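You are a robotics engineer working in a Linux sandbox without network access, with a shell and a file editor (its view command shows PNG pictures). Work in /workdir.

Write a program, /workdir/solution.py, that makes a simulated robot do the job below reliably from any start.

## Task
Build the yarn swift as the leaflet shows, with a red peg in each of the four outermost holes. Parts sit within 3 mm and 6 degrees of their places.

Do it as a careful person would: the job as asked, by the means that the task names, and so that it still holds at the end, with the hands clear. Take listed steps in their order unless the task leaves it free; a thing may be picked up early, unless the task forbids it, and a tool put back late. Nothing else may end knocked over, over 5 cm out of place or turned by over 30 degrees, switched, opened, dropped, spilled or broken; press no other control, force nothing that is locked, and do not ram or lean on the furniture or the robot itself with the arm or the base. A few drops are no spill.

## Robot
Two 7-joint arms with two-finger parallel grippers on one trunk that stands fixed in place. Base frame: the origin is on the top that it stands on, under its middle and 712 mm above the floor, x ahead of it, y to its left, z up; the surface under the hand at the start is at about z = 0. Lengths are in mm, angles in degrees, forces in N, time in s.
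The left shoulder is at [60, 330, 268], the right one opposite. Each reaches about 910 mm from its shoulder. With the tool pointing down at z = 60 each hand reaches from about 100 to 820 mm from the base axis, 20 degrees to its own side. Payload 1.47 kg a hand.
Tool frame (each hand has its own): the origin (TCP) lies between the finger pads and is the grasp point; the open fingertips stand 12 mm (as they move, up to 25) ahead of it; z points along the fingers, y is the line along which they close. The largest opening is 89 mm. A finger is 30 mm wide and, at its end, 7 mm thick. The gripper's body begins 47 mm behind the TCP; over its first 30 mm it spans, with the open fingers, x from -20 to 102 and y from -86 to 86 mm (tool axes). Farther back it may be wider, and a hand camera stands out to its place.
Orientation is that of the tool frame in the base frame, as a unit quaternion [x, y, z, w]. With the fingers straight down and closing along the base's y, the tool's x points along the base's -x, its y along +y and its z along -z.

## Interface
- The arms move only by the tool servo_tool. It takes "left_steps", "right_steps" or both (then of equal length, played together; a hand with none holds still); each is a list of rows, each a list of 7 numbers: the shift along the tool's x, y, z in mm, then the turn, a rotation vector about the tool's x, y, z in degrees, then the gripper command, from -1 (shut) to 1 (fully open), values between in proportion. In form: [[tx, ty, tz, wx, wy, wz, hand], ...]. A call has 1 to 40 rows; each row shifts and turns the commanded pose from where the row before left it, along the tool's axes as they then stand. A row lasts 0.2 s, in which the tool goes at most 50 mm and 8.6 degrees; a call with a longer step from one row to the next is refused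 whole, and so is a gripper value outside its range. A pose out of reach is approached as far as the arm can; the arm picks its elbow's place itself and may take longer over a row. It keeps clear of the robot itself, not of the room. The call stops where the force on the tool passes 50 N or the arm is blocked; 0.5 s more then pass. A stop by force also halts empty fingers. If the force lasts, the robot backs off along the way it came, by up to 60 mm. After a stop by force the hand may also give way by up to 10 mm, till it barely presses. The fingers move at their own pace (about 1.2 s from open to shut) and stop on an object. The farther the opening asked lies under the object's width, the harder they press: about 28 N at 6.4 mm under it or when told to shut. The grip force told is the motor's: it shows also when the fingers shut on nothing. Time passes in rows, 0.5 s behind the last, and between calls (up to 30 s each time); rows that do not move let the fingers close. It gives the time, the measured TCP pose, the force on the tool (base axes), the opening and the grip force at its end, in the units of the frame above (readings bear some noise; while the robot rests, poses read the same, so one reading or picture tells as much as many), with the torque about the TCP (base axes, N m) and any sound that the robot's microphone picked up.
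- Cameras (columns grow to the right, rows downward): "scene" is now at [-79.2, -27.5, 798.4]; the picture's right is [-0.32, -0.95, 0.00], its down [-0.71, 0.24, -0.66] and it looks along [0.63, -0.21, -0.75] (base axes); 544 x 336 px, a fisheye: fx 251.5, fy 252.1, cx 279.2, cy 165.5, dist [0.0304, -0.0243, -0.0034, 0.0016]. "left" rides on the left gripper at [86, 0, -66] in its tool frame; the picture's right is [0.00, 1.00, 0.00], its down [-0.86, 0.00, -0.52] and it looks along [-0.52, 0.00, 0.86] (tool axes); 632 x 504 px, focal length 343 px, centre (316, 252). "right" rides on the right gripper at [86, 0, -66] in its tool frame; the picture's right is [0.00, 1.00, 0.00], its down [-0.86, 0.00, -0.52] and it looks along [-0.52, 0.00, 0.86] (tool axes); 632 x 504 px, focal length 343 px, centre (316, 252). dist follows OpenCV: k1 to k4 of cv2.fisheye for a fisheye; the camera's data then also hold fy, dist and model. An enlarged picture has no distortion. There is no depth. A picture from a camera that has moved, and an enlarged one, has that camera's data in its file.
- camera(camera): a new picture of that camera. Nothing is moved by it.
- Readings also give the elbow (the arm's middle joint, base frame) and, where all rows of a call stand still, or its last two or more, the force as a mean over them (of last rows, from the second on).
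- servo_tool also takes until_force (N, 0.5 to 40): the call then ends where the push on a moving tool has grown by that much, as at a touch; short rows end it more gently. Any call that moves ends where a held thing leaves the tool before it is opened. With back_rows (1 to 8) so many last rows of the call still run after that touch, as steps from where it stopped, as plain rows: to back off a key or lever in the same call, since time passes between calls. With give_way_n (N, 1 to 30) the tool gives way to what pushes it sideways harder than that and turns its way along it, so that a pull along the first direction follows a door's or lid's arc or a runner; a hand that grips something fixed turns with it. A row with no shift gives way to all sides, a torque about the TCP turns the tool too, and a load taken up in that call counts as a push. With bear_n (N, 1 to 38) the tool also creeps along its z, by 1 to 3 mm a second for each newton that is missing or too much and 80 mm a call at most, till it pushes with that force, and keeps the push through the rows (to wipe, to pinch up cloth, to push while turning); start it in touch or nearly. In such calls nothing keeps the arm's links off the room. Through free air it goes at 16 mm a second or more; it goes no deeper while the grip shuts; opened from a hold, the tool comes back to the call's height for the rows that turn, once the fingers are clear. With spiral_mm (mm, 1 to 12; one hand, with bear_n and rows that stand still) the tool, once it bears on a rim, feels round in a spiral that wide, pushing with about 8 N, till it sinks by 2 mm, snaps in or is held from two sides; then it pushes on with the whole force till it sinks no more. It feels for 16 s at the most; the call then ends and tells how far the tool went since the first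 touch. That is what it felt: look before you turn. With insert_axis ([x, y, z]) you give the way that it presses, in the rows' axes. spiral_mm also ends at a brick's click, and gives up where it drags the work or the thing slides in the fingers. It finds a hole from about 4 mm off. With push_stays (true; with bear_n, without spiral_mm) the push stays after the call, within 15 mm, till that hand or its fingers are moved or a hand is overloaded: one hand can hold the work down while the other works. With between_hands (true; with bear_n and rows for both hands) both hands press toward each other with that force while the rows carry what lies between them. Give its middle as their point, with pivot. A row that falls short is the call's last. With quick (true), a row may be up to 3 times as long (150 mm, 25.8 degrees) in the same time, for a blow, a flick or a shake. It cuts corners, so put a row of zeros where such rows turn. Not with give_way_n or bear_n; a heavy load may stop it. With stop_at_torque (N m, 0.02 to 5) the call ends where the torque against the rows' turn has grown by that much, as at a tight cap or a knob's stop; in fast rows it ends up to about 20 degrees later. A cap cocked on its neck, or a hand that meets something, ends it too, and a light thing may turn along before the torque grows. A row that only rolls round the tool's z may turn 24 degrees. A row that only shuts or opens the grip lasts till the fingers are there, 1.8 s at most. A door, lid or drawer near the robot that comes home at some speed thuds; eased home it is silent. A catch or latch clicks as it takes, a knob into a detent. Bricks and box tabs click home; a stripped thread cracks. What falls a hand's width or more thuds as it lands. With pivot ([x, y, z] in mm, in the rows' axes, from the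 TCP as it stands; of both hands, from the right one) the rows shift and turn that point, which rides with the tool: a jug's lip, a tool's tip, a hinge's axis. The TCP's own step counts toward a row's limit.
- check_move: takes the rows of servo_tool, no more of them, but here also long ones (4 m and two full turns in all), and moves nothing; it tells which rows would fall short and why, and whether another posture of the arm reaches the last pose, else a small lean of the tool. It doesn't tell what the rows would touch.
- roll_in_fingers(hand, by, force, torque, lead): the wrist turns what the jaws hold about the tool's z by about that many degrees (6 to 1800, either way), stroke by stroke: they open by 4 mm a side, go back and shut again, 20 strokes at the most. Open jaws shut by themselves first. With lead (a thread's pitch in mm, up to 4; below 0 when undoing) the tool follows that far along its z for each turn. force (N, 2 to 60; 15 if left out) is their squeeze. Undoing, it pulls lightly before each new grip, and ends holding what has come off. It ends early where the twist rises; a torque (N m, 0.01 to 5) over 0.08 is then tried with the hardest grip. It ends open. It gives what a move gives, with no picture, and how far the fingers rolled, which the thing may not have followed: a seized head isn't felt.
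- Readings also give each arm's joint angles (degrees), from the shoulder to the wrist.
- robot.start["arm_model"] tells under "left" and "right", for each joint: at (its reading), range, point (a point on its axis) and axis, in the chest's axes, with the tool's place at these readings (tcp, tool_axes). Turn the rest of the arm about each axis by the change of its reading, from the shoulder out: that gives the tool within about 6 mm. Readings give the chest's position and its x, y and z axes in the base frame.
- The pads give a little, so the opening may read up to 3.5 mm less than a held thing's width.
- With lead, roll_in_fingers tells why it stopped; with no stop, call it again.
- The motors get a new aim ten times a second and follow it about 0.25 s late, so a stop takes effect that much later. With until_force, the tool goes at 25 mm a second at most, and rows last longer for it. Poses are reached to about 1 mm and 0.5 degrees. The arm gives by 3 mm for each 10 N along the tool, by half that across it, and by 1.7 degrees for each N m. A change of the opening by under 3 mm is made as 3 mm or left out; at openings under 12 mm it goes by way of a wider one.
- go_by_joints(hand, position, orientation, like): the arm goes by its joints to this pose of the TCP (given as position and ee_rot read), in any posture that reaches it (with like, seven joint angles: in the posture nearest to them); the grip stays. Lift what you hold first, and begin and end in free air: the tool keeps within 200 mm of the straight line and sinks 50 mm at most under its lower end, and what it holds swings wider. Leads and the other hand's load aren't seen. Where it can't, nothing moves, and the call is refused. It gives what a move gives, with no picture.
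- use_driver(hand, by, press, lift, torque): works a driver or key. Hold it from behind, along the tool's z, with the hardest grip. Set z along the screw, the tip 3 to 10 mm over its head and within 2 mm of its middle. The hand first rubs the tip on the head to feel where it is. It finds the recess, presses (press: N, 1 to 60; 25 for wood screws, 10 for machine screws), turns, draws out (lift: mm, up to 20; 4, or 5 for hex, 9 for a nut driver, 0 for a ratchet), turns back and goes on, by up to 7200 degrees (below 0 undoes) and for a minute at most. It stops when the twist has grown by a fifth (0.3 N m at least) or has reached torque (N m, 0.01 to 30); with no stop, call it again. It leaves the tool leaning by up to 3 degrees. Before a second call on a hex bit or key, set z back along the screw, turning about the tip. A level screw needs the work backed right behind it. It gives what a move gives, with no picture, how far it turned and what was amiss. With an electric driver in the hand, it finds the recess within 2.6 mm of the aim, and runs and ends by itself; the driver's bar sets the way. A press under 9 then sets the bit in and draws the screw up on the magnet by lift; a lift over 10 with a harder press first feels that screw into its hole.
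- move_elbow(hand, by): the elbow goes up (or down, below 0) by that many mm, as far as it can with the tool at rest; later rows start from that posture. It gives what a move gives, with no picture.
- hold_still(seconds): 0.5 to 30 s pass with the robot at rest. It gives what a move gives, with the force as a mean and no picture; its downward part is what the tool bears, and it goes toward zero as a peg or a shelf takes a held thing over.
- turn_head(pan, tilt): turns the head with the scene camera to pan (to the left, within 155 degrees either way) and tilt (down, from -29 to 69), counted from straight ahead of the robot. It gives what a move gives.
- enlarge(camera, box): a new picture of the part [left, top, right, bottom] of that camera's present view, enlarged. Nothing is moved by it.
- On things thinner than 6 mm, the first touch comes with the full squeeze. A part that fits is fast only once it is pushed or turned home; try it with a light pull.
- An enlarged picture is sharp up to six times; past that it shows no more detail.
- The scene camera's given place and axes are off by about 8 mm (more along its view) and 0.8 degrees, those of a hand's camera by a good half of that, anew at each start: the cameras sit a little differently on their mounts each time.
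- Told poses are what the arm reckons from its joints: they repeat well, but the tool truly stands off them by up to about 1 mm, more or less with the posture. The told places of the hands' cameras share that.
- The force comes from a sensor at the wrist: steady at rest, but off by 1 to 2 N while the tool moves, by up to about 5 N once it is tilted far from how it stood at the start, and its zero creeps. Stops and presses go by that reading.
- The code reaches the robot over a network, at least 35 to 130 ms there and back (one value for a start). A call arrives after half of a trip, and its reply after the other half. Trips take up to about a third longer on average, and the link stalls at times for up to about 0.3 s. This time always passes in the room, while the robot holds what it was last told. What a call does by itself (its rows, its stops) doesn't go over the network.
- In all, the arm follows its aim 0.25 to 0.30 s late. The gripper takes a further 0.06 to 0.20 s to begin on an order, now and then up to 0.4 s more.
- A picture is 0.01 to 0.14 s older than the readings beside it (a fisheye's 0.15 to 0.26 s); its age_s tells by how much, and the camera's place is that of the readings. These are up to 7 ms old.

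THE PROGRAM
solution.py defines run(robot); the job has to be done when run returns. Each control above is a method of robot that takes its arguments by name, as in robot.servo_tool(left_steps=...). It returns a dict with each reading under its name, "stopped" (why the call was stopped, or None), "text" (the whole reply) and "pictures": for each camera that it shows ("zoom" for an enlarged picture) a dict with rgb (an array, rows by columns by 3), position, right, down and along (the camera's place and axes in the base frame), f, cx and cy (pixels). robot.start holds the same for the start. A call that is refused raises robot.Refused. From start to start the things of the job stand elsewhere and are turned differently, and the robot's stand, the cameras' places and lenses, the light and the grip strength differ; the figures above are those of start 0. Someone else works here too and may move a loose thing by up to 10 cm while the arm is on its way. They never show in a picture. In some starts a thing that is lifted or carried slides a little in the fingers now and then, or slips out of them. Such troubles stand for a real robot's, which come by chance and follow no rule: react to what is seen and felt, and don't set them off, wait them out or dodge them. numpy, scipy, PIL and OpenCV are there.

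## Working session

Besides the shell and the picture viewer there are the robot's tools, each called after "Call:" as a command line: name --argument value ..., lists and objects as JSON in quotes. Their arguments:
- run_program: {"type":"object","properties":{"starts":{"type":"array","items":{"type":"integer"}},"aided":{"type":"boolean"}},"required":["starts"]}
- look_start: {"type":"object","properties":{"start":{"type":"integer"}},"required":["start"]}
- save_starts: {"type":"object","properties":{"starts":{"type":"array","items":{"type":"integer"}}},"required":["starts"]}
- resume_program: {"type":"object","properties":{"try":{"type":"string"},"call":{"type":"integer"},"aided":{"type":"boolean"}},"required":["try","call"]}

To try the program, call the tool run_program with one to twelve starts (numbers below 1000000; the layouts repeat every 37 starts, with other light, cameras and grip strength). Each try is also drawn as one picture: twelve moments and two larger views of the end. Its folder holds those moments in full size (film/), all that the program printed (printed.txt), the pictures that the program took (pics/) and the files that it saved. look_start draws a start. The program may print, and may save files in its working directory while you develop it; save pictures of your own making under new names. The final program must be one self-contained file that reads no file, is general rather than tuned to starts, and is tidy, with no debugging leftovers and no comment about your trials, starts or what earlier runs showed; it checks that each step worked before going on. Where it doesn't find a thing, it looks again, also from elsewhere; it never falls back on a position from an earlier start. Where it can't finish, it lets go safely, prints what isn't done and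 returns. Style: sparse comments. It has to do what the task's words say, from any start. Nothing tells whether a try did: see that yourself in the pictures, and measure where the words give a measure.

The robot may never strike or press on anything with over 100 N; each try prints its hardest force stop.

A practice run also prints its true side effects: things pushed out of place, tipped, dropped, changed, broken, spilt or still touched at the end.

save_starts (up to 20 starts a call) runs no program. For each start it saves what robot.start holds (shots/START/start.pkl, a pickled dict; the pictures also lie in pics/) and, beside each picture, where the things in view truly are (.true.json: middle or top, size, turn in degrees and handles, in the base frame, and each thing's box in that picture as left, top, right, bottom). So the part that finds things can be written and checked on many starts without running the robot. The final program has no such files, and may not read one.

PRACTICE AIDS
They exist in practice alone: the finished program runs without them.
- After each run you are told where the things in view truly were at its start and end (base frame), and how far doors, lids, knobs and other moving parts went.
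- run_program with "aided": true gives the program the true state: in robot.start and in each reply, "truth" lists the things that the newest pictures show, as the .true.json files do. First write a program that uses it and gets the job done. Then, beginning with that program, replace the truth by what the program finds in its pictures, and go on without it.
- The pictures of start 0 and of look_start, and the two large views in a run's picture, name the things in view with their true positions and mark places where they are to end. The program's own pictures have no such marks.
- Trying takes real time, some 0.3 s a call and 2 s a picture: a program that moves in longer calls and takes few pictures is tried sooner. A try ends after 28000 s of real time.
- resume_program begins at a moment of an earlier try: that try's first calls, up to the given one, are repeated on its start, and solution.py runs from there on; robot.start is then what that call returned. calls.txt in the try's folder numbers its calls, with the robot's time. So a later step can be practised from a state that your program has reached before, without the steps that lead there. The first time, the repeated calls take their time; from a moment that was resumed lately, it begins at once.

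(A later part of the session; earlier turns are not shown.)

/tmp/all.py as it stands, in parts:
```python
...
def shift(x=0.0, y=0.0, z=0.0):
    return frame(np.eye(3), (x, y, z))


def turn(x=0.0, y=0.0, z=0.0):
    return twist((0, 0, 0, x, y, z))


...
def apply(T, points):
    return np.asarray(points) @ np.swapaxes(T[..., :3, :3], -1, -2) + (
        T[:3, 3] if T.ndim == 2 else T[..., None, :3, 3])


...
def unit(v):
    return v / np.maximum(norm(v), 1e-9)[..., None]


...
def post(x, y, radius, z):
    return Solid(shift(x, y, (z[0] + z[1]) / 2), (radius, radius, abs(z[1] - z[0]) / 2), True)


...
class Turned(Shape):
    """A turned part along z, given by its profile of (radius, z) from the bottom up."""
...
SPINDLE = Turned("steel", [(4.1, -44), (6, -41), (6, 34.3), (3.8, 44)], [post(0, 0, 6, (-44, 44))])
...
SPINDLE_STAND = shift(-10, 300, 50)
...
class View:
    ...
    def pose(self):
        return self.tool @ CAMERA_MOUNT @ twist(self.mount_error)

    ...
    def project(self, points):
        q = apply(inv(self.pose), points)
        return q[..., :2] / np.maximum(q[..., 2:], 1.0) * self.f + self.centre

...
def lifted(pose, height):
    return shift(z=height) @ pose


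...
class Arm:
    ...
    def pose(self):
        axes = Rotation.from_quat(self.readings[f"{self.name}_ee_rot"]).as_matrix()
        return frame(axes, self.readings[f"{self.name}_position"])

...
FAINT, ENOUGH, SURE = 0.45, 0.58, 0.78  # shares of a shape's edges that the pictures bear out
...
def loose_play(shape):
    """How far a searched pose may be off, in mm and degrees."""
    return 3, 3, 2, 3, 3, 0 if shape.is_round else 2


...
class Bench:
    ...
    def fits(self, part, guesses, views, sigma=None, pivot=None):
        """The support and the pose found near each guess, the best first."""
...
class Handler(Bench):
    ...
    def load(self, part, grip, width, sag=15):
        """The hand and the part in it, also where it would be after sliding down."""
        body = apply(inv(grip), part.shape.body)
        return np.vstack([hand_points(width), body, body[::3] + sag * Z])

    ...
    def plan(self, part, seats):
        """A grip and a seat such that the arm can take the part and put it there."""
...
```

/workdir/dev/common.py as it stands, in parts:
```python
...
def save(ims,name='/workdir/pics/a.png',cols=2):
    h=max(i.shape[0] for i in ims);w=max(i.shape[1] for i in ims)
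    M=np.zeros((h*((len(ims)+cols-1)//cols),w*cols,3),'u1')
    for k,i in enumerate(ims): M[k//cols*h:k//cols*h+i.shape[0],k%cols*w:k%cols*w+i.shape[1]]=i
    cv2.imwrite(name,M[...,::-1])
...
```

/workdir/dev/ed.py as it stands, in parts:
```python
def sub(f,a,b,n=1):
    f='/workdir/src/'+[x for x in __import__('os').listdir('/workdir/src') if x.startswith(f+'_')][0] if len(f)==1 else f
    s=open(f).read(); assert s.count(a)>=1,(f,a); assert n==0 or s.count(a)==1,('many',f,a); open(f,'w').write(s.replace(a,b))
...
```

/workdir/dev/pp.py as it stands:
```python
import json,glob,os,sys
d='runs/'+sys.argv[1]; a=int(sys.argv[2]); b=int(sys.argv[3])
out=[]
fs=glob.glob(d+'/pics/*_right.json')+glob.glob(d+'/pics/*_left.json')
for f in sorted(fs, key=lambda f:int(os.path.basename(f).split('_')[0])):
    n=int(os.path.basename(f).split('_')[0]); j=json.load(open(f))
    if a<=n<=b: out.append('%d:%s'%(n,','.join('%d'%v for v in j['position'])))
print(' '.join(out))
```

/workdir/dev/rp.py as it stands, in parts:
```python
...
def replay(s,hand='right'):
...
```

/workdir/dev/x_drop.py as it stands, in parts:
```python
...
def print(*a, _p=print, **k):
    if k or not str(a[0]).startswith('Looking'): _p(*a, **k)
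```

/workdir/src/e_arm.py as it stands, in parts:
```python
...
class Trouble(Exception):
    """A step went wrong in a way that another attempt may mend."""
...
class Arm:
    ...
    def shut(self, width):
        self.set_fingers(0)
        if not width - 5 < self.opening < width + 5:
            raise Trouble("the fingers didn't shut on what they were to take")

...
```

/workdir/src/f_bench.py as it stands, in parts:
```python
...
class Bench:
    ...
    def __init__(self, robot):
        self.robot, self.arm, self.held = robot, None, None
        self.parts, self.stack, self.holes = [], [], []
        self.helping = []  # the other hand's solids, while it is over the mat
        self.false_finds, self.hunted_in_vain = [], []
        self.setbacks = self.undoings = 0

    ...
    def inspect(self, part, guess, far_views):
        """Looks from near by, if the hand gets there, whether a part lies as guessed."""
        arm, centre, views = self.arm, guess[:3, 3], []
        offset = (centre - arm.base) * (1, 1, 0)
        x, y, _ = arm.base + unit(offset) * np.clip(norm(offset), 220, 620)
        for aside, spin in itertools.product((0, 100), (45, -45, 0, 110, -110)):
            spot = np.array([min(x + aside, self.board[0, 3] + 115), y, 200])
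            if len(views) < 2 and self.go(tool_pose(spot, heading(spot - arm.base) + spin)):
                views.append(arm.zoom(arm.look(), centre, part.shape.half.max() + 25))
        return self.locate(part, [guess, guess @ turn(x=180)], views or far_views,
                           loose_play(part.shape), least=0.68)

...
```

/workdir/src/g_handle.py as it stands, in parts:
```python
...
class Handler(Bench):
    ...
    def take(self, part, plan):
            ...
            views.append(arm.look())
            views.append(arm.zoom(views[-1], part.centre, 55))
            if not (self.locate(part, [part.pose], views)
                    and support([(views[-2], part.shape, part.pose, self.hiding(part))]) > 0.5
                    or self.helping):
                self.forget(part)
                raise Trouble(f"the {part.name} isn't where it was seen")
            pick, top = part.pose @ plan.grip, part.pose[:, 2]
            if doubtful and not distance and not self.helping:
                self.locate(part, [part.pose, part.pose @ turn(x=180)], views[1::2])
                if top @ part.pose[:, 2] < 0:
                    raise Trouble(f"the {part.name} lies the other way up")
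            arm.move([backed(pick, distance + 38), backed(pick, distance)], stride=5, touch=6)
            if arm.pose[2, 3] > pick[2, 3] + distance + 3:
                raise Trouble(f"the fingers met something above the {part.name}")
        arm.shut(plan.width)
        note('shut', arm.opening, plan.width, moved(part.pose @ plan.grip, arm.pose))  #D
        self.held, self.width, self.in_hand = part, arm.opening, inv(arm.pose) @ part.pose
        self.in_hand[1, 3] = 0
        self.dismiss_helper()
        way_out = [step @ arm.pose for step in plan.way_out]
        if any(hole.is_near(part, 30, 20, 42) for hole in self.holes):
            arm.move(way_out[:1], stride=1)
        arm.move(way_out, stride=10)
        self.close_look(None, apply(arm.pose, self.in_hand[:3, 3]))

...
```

View /workdir/pics/a.png

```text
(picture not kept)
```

```bash
cd /workdir; cat > /tmp/b.py <<'E'
exec(open('/workdir/dev/rp.py').read())
j,V=replay('168'); j.parts[1].pose=j.stack[0].pose; sp=j.spindle; sp.pose=None
S2=Turned("steel", [(4.1, -44), (6, -41.5), (6, 39), (3.8, 44)], [post(0, 0, 6, (-44, 44))]); sp.shape=S2
def rect(v,R):
    aside=unit(np.cross(Z,apply(inv(R),v.pose[:3,3])))
    zz,rr=np.meshgrid(np.arange(-54,54,1/14),np.arange(-8,8,1/14))
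    im=cv2.remap(v.rgb,np.float32(v.project(apply(R,rr[...,None]*aside+zz[...,None]*Z))),None,cv2.INTER_CUBIC)
    for z in (-44,-40,-32,32,40,44):
        for r in (-6,6): cv2.circle(im,(int((z+54)*14),int((r+8)*14)),2,(255,0,255),-1)
    return np.hstack([im[:,:380],im[:,-380:]])
ims=[]
U=j.board@SPINDLE_STAND
views=[V(109,36),V(112,36)]; s,R=j.fits(sp,[U],views)[0]; print(s,j.fits(sp,[U@turn(x=180)],views)[0][0])
ims+=[rect(v,R) for v in views]
v=V(118,12); G=[lifted(U,z) for z in range(30,60,4)]; s,R=j.fits(sp,G,[v,V(117,12)])[0]; print(s,R[:3,3]); ims.append(rect(v,R))
ims.append(cv2.resize(V(112).rgb,(500,500)));ims.append(cv2.resize(V(118).rgb,(500,500)))
save([ims[0],ims[1],ims[2],ims[2]*0,ims[3][:224],ims[4][:224],ims[3][224:448],ims[4][224:448]],cols=2)
E
python /tmp/b.py; ls pics | head -50
```

```text
0.956304993305829 0.5316961279937199
0.9056811302010033 [254.84  -1.17  99.5 ]
a.png
a113.png
a122.png
a127.png
b.png
b113.png
b127.png
```

View /workdir/pics/a.png

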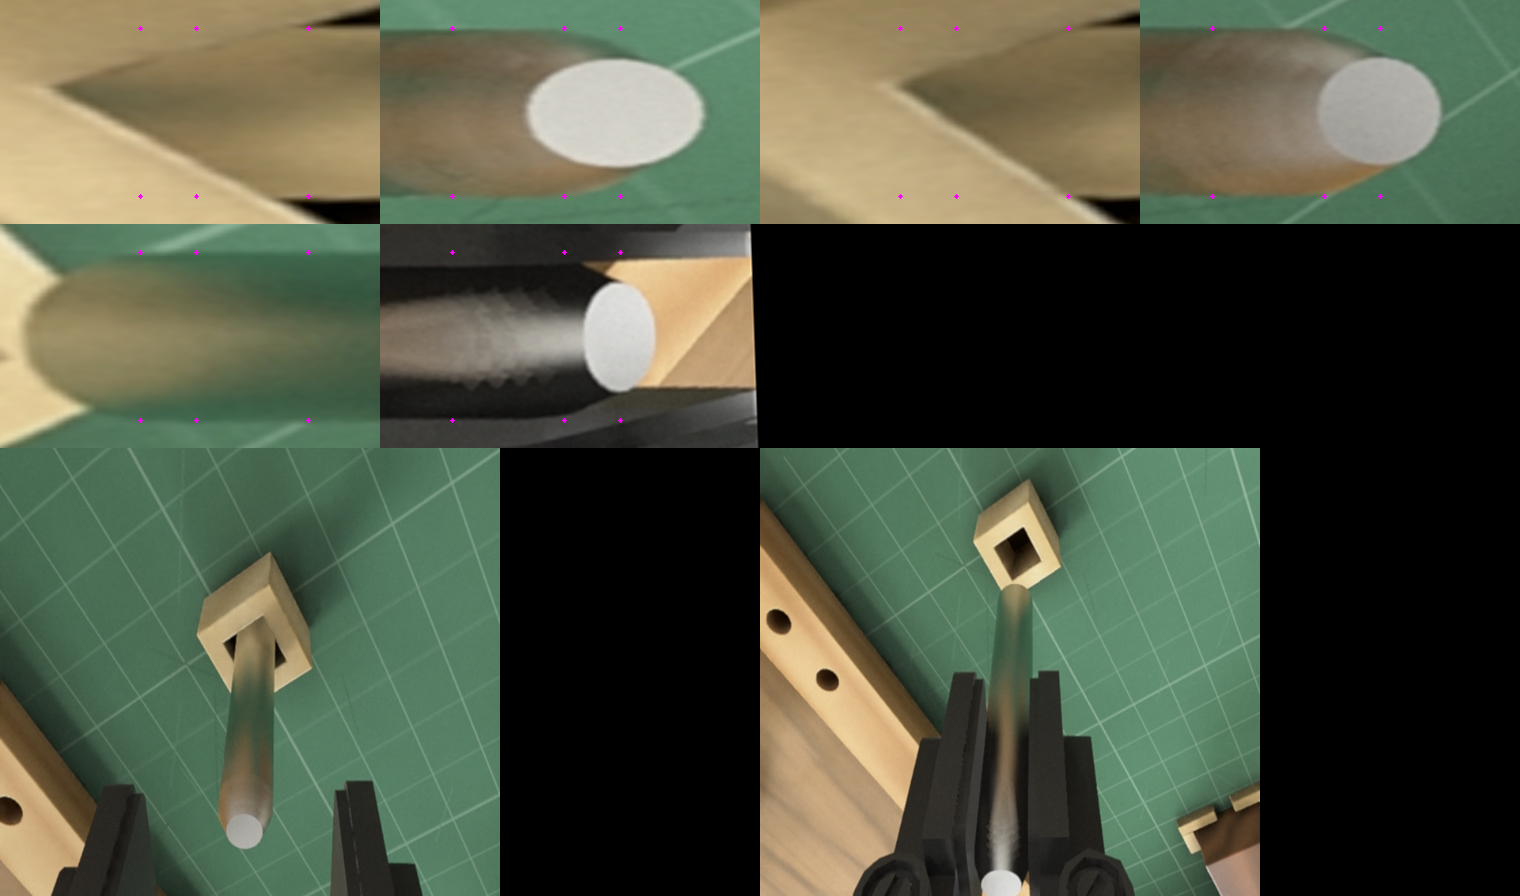

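```bash
cd /workdir && cat > /tmp/c.py <<'E'
exec(open('/workdir/dev/rp.py').read())
j,V=replay('168'); j.parts[1].pose=j.stack[0].pose; sp=j.spindle; sp.pose=None
P=shift(378.3,-176.5,12)@turn(z=-52)@turn(y=90)
Zs=[143, 148, 152, 156, 192, 196, 373, 377, 484, 489, 384, 387, 434, 437, 495, 498,545, 548, 600, 603,655, 658, 409, 412,  520, 523,  575, 578,  630, 633]
pairs=[[V(n,36) for n in ns] for ns in zip(Zs[::2],Zs[1::2])]
for prof in ([(4.1,-44),(6,-41),(6,34.3),(3.8,44)],[(4.1,-44),(6,-41),(6,39),(3.8,44)],[(4.1,-44),(6,-41.5),(6,39),(3.8,44)],[(4.2,-44),(6,-42),(6,39),(3.8,44)],[(3.8,-44),(6,-41),(6,39),(3.8,44)],[(4.5,-44),(6,-41),(6,39),(3.8,44)],[(4.1,-44),(6,-40),(6,39),(3.8,44)]):
    sp.shape=Turned("steel", prof, [post(0, 0, 6, (-44, 44))])
    o=np.array([[j.fits(sp,[Q],views)[0][0] for Q in (P,P@turn(x=180))] for views in pairs])
    print(prof,'%.3f'%o[:,0].mean()); print('  ',o[:,0]); print('  ',o[:,0]-o[:,1])
E
python /tmp/c.py
```

```text
[(4.1, -44), (6, -41), (6, 34.3), (3.8, 44)] 0.712
   [0.67 0.74 0.65 0.61 0.68 0.7  0.73 0.64 0.7  0.76 0.68 0.76 0.78 0.78 0.8 ]
   [-0.    0.02 -0.    0.03  0.    0.02  0.07 -0.03 -0.02  0.    0.    0.04  0.1   0.11  0.08]
[(4.1, -44), (6, -41), (6, 39), (3.8, 44)] 0.724
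   [0.69 0.72 0.65 0.6  0.68 0.71 0.72 0.68 0.72 0.77 0.69 0.84 0.8  0.77 0.82]
   [0.09 0.19 0.07 0.04 0.04 0.04 0.06 0.04 0.01 0.04 0.04 0.12 0.09 0.05 0.11]
[(4.1, -44), (6, -41.5), (6, 39), (3.8, 44)] 0.732
   [0.7  0.69 0.66 0.62 0.7  0.71 0.73 0.74 0.72 0.77 0.7  0.86 0.79 0.78 0.82]
   [0.14 0.07 0.12 0.09 0.09 0.09 0.11 0.13 0.02 0.08 0.07 0.13 0.06 0.05 0.1 ]
[(4.2, -44), (6, -42), (6, 39), (3.8, 44)] 0.713
   [0.68 0.7  0.63 0.56 0.7  0.7  0.73 0.73 0.69 0.76 0.67 0.84 0.75 0.76 0.79]
   [0.17 0.09 0.14 0.03 0.13 0.09 0.11 0.16 0.01 0.09 0.06 0.13 0.01 0.03 0.07]
[(3.8, -44), (6, -41), (6, 39), (3.8, 44)] 0.729
   [0.69 0.72 0.65 0.63 0.7  0.72 0.71 0.71 0.72 0.77 0.69 0.87 0.78 0.77 0.81]
   [0.06 0.05 0.01 0.03 0.04 0.09 0.07 0.12 0.01 0.05 0.04 0.1  0.   0.03 0.08]
[(4.5, -44), (6, -41), (6, 39), (3.8, 44)] 0.701
   [0.68 0.71 0.65 0.57 0.71 0.66 0.67 0.62 0.67 0.73 0.62 0.86 0.78 0.77 0.81]
   [ 0.12  0.12  0.09  0.03  0.11 -0.03 -0.   -0.05 -0.05 -0.02 -0.03  0.23  0.14  0.15  0.22]
[(4.1, -44), (6, -40), (6, 39), (3.8, 44)] 0.723
   [0.69 0.73 0.65 0.58 0.7  0.72 0.73 0.67 0.71 0.79 0.68 0.86 0.76 0.76 0.8 ]
   [ 0.09  0.06  0.05  0.03  0.03  0.01  0.   -0.02 -0.    0.02 -0.02  0.11  0.03  0.02  0.07]
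```

```bash
cd /workdir && cat dev/ed.py && python - <<'E'
exec(open('dev/ed.py').read())
sub('b','[(4.1, -44), (6, -41), (6, 34.3), (3.8, 44)]','[(4.1, -44), (6, -41.5), (6, 39), (3.8, 44)]')
sub('f','loose_play(part.shape), least=0.68)','loose_play(part.shape), least=ENOUGH if part.shape is SPINDLE else 0.68)')
sub('f','self.setbacks = self.undoings = 0','self.setbacks = self.undoings = self.reversals = 0')
sub('g','if doubtful and not distance and not self.helping:','if doubtful and not distance and not self.helping and self.reversals < 2:')
sub('g','''                    raise Trouble(f"the {part.name} lies the other way up")''','''                    self.reversals += 1
                    raise Trouble(f"the {part.name} lies the other way up")''')
sub('g','''        arm.shut(plan.width)
''','''        arm.shut(plan.width)
        self.reversals = 0
''')
E
python dev/pp.py 093_start164 230 1400 | tr ' ' '\n' | grep -vE ',39[3-8]$' | tr '\n' ' '; sed -n 1,60p src/e_arm.py; sed -n 84,166p src/e_arm.py
```

```text
def sub(f,a,b,n=1):
    f='/workdir/src/'+[x for x in __import__('os').listdir('/workdir/src') if x.startswith(f+'_')][0] if len(f)==1 else f
    s=open(f).read(); assert s.count(a)>=1,(f,a); assert n==0 or s.count(a)==1,('many',f,a); open(f,'w').write(s.replace(a,b))
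def between(f,a,b,new):
    f='/workdir/src/'+[x for x in __import__('os').listdir('/workdir/src') if x.startswith(f+'_')][0] if len(f)==1 else f
    s=open(f).read(); i=s.index(a); j=s.index(b,i+1) if b else len(s); open(f,'w').write(s[:i]+new+s[j:])
232:477,-190,218 235:477,-191,218 240:476,-192,209 244:477,-192,201 248:476,-192,261 256:416,-651,207 259:416,-651,168 264:416,-652,171 269:217,-555,215 272:218,-554,190 277:217,-554,180 282:217,-554,176 286:217,-554,174 289:218,-554,175 292:217,-554,172 296:217,-554,233 304:277,-749,231 307:278,-750,192 312:276,-750,196 396:466,-620,266 400:384,-709,266 465:467,-618,267 469:385,-708,266 474:465,-620,265 478:384,-709,266 484:322,-749,231 487:322,-750,192 493:322,-749,196 497:424,-551,245 500:423,-550,218 503:422,-551,217 507:423,-551,207 511:422,-551,200 516:422,-550,200 519:422,-551,199 527:422,-551,223 530:422,-550,217 534:421,-550,207 537:421,-550,200 541:421,-550,260 627:466,-621,264 631:384,-709,265 715:466,-603,266 720:387,-696,266 724:466,-621,266 728:385,-711,265 732:466,-620,265 736:384,-709,266 820:466,-620,267 824:384,-710,266 908:466,-619,266 912:384,-710,265 996:465,-618,266 1000:383,-711,265 1083:466,-598,266 1088:387,-692,266 1092:467,-620,265 1096:384,-711,265 1189:465,-609,266 1193:385,-701,266 1197:467,-620,265 1202:384,-710,265 

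# ---------------------------------------------------------------- moving

class Trouble(Exception):
    """A step went wrong in a way that another attempt may mend."""


HAND_BODY = [box((-22, 38), (-52, 52), (-75, -47)), box((-32, 32), (-52, 52), (-110, -80)),
             box((-59, -32), (-18, 18), (-126, -84)), box((69, 103), (-15, 15), (-84, -48)),
             box((45, 75), (-7, 7), (-120, -84)),
             post(0, 0, 52, (-220, -120)), post(0, 0, 70, (-330, -230))]
BODY_POINTS = np.vstack([surface(s, s.half[0] / 2 if s.is_round else 13) for s in HAND_BODY])


@cache
def hand_points(opening):
    tip, y = finger_reach(opening), opening / 2
    links = [(x, s * (y + 17 + 31 * t), tip - 38 - 30 * t)
             for x in (-9, 9) for s in (-1, 1) for t in np.linspace(0, 1, 5)]
    return np.vstack([BODY_POINTS, links] + [surface(s, 10) for s in finger_solids(opening)])


def hand_solids(pose, opening):
    links = box((-9, 9), (-opening / 2 - 48, opening / 2 + 48), (-47, -25))
    return [solid.moved(pose) for solid in HAND_BODY + finger_solids(opening) + [links]]


def tool_pose(point, yaw, pitch=0.0):
    """Fingers down with the camera toward yaw; a positive pitch lowers the camera."""
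    return shift(*point) @ turn(z=yaw) @ turn(x=180) @ turn(y=-pitch)


def lifted(pose, height):
    return shift(z=height) @ pose


def column(pose, height):
    return [lifted(pose, z) for z in np.linspace(0, height, int(abs(height) / 15) + 2)]


def backed(pick, distance):
    """The tool drawn back from a grip, as straight up as the open fingers allow."""
    closing = pick[:3, 1]
    return shift(*unit(UP - closing * closing[2]) * distance) @ pick


def is_clear(poses, points, solids, margin):
    """Whether the points keep their margin (one, or one for each pose) from the solids."""
    if len(poses) * len(points) > 5000 and not is_clear(poses, points[::11], solids, margin):
        return False
    cloud = apply(np.array(poses), points)
    margin = np.broadcast_to(margin, len(poses))[:, None]
    low, high = cloud.min(1) - margin, cloud.max(1) + margin
    for solid in solids:
        centre, extent = solid.pose[:3, 3], np.abs(solid.pose[:3, :3]) @ solid.half
        near = ((low < centre + extent) & (high > centre - extent)).all(1)
        if near.any() and (solid.distance(cloud[near]) < margin[near]).any():
            return False
    return True
    def to_polar(self, pose):
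        """Azimuth, radius, height, spin and two leans, all reckoned round the arm's base."""
        offset = pose[:3, 3] - self.base
        axes = turn(z=-heading(offset)) @ pose
        lean = unit(np.array([axes[1, 2], -axes[0, 2], 0])) * angle(-UP, axes[:3, 2])
        spin = heading((turn(*-lean) @ axes)[:, 0])
        return np.array([heading(offset), norm(offset[:2]), offset[2], spin, *lean[:2]])

    def from_polar(self, q):
        azimuth, radius, height, spin, *lean = np.moveaxis(np.array(q, float), -1, 0)

        def turns(*vector):
            return Rotation.from_rotvec(np.stack(np.broadcast_arrays(*vector), -1), degrees=True)

        poses = np.zeros(radius.shape + (4, 4)) + shift(*self.base)
        poses[..., :3, :3] = (turns(0, 0, azimuth) * turns(*lean, 0) * turns(0, 0, spin)
                              * turns(180, 0, 0)).as_matrix()
        poses[..., :3, 3] += turns(0, 0, azimuth).apply(np.stack([radius, 0 * radius, height], -1))
        return poses

    def strain(self, pose):
        """A cost for holding the tool so; infinite where the arm surely cannot."""
        q = self.to_polar(pose)
        wrist = norm((apply(pose, (0, 0, -270)) - self.base)[:2])
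        if not 170 < wrist < 700 or q[1] < 85 or abs(q[0]) > 130 or abs(q[3]) > 155:
            return np.inf
        cramped = max(0, np.interp(q[2], (40, 130), (220, 190)) - wrist)
        return (q[3] / 100) ** 4 + max(0, 205 - wrist, wrist - 650) / 12 + cramped / 2

    def sweep(self, start, end, bulge=0.0, lag=0.0):
        """Poses round the base, swinging outward by bulge and spinning early or late by lag."""
        a, b = self.to_polar(start), self.to_polar(end)
        d = b - a
        length = norm(np.r_[np.radians(d[0]) * max(a[1], b[1]), d[1:3]]) + 2 * abs(bulge)
        turning = abs(d[0] + d[3]) + abs(lag) * 2 + norm(d[4:])
        swing = np.array([0, bulge, 0, lag, 0, 0])
        t = np.linspace(0, 1, 2 * int(max(length / 40, turning / 7)) + 3)[:, None]
        return list(self.from_polar(a + d * t + swing * np.sin(np.pi * t)))

    def row(self, step):
        return [float(v) for v in step] + [self.grip_command]

    def can_follow(self, *paths):
        poses = [self.pose]
        for path in paths:
            poses += path[:-2:len(path) // 16 + 1] + path[-2:]
        rows = [self.row(untwist(inv(a) @ b)) for a, b in zip(poses, poses[1:])]
        try:
            reply = self.robot.check_move(**{f"{self.name}_steps": rows})
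        except self.robot.Refused:
            return False
        return "fall short" not in reply["text"]

    def play(self, rows, **options):
        """Returns why the rows were stopped, or None."""
        for i in range(0, len(rows), 40):
            reply = self.robot.servo_tool(**{f"{self.name}_steps": rows[i:i + 40]}, **options)
            self.readings.update(reply)
            if reply["stopped"]:
                return reply["stopped"]
        return None

    def move(self, poses, stride=45.0, touch=None, **options):
        """Follows the poses. With touch (N) it may end early, and tells whether it did."""
        steps, last = [], self.pose
        for pose in poses:
            step = untwist(inv(last) @ pose)
            n = int(max(norm(step[:3]) / stride, norm(step[3:]) / 8.4)) + 1
            steps += [np.r_[apply(turn(*-step[3:] * i / n), step[:3]), step[3:]] / n
                      for i in range(n)]
            last = pose
        steps = np.vstack([steps, np.zeros((2, 6))])
        # Shifts count in tenths of a mm; what rounding takes from one row goes to the next.
        steps[:, :3] = np.diff(steps[:, :3].cumsum(0).round(1), axis=0, prepend=0)
        if touch:
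            options["until_force"] = touch
        stopped = self.play([self.row(step) for step in steps], **options)
        if stopped and (not touch or "left the tool" in stopped):
            raise Trouble(stopped)
        if not stopped and norm(self.pose[:3, 3] - last[:3, 3]) > 10:
            raise Trouble("the arm fell short")
        return bool(stopped)
```

View /workdir/runs/093_start164/film.png

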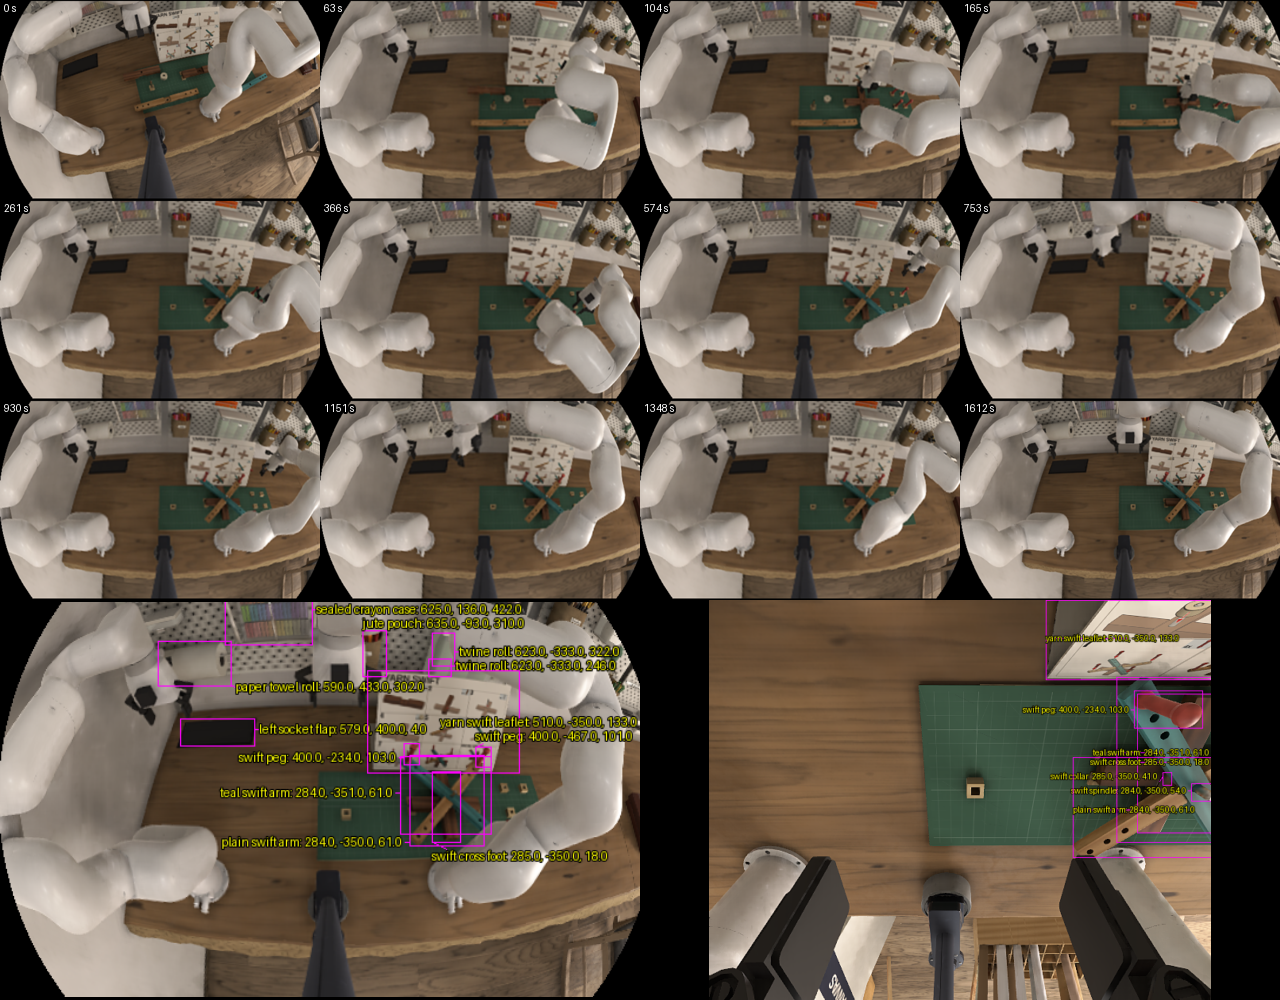

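```bash
cd /workdir && python dev/pp.py 093_start164 304 480; python - <<'E'
import cv2,numpy as np,glob,os
d='keep/164/'
N=sorted(int(os.path.basename(f).split('_')[0]) for f in glob.glob(d+'*_right.png'))
ns=[n for n in N if 312<n<=400]
ims=[cv2.putText(cv2.resize(cv2.imread(d+f'{n:03d}_right.png'),(380,303),interpolation=cv2.INTER_AREA),str(n),(5,25),0,0.8,(0,0,255),2) for n in ns][-20:]
ims+=[ims[0]*0]*(-len(ims)%5)
cv2.imwrite('pics/a.png',np.vstack([np.hstack(ims[i:i+5]) for i in range(0,len(ims),5)]))
E
```

```text
304:277,-749,231 307:278,-750,192 312:276,-750,196 323:466,-680,396 326:467,-462,395 329:465,-240,395 332:467,-21,395 336:467,9,395 340:465,-230,398 343:465,-471,396 346:467,-710,395 358:341,-790,394 361:334,-540,396 364:286,-270,395 367:209,-51,395 371:188,153,396 380:341,85,396 383:331,-167,395 386:268,-436,396 390:204,-645,395 393:187,-854,395 396:466,-620,266 400:384,-709,266 414:467,-711,395 417:466,-471,396 420:466,-229,395 423:466,10,396 427:188,154,395 430:209,-52,394 434:285,-270,395 437:333,-541,395 440:342,-788,396 450:340,83,396 453:330,-167,396 456:269,-436,395 459:203,-645,395 462:187,-854,396 465:467,-618,267 469:385,-708,266 474:465,-620,265 478:384,-709,266
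```

View /workdir/pics/a.png

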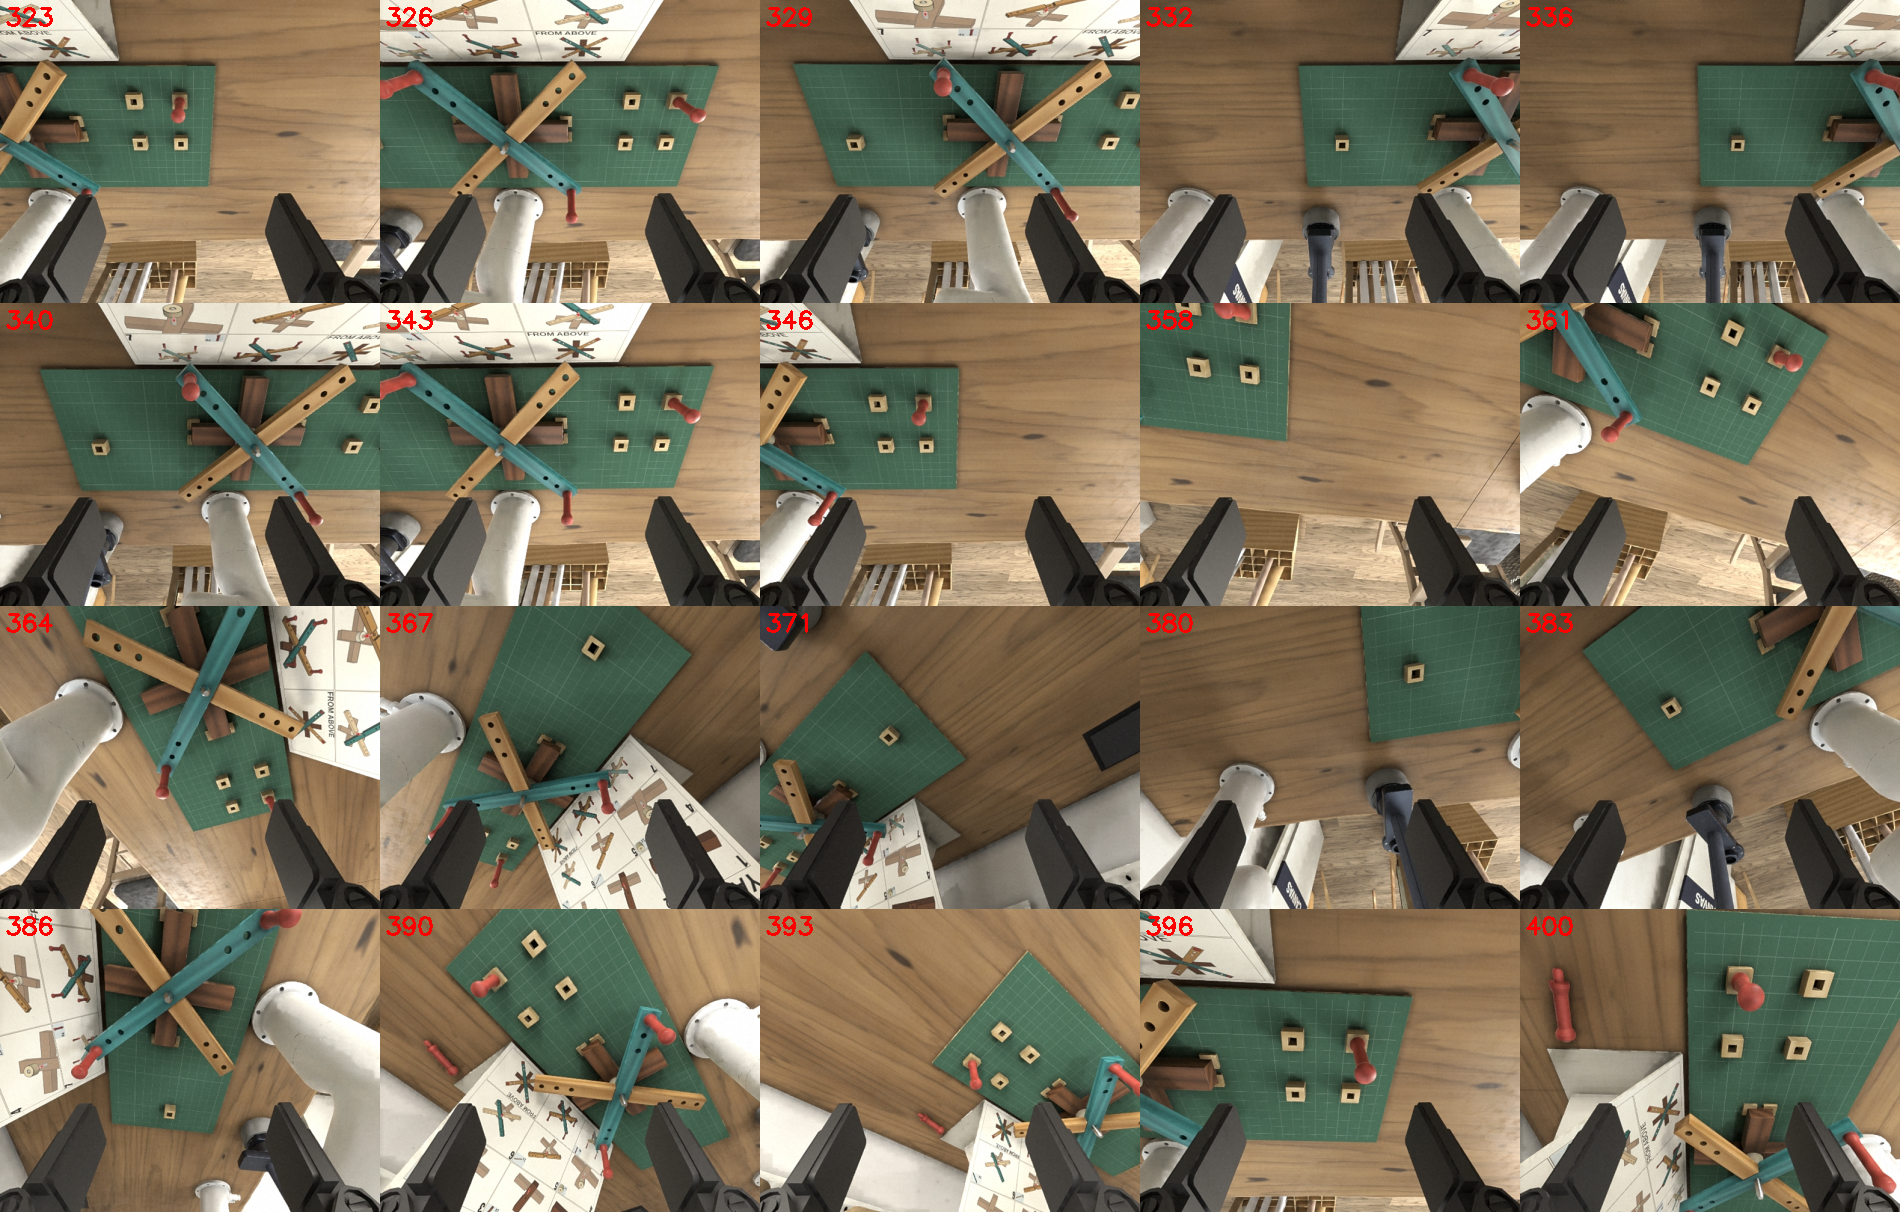

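```bash
cd /workdir; python - <<'E'
import json,glob,collections,numpy as np
A=collections.defaultdict(list)
for s in glob.glob('shots/*'):
    T=[]
    for f in glob.glob(s+'/**/*.true.json',recursive=True):
        t=json.load(open(f)); T+=t if isinstance(t,list) else t.get('things',t)
    b=[t for t in T if 'leaflet' in t['name']]
    if not b: continue
    yb=b[0]['middle'][1]
    for t in T:
        if 'swift' in t['name'] and 'leaflet' not in t['name']: continue
        m=t.get('middle') or t.get('top'); 
        A[(t['name'],round((m[1]-yb)/60)*60)].append((m[0],m[1]-yb,m[2],*t['size'],t.get('turn',t.get('turned',0))))
print(T[0])
for k,v in sorted(A.items(),key=lambda kv:kv[0][1]):
    v=np.array(v,float); print(k[0],len(v),np.median(v,0).round(),'xmin',v[:,0].min())
E
```

```text
Traceback (most recent call last):
  File "<stdin>", line 9, in <module>
KeyError: 'middle'
```

```bash
cd /workdir && python - <<'E'
import cv2,numpy as np,glob
fs=['start0/pics/000_scene.png']+[glob.glob(f'shots/{s}/**/*scene*.png',recursive=True)[0] for s in (1,10,5)]
ims=[cv2.resize(cv2.imread(f),(952,588),interpolation=cv2.INTER_CUBIC) for f in fs]
cv2.imwrite('pics/a.png',np.vstack([np.hstack(ims[1:3]),np.hstack([ims[3],cv2.resize(cv2.imread('keep/164/393_right.png'),(952,588))])]))
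E
```

```text
(no output)
```

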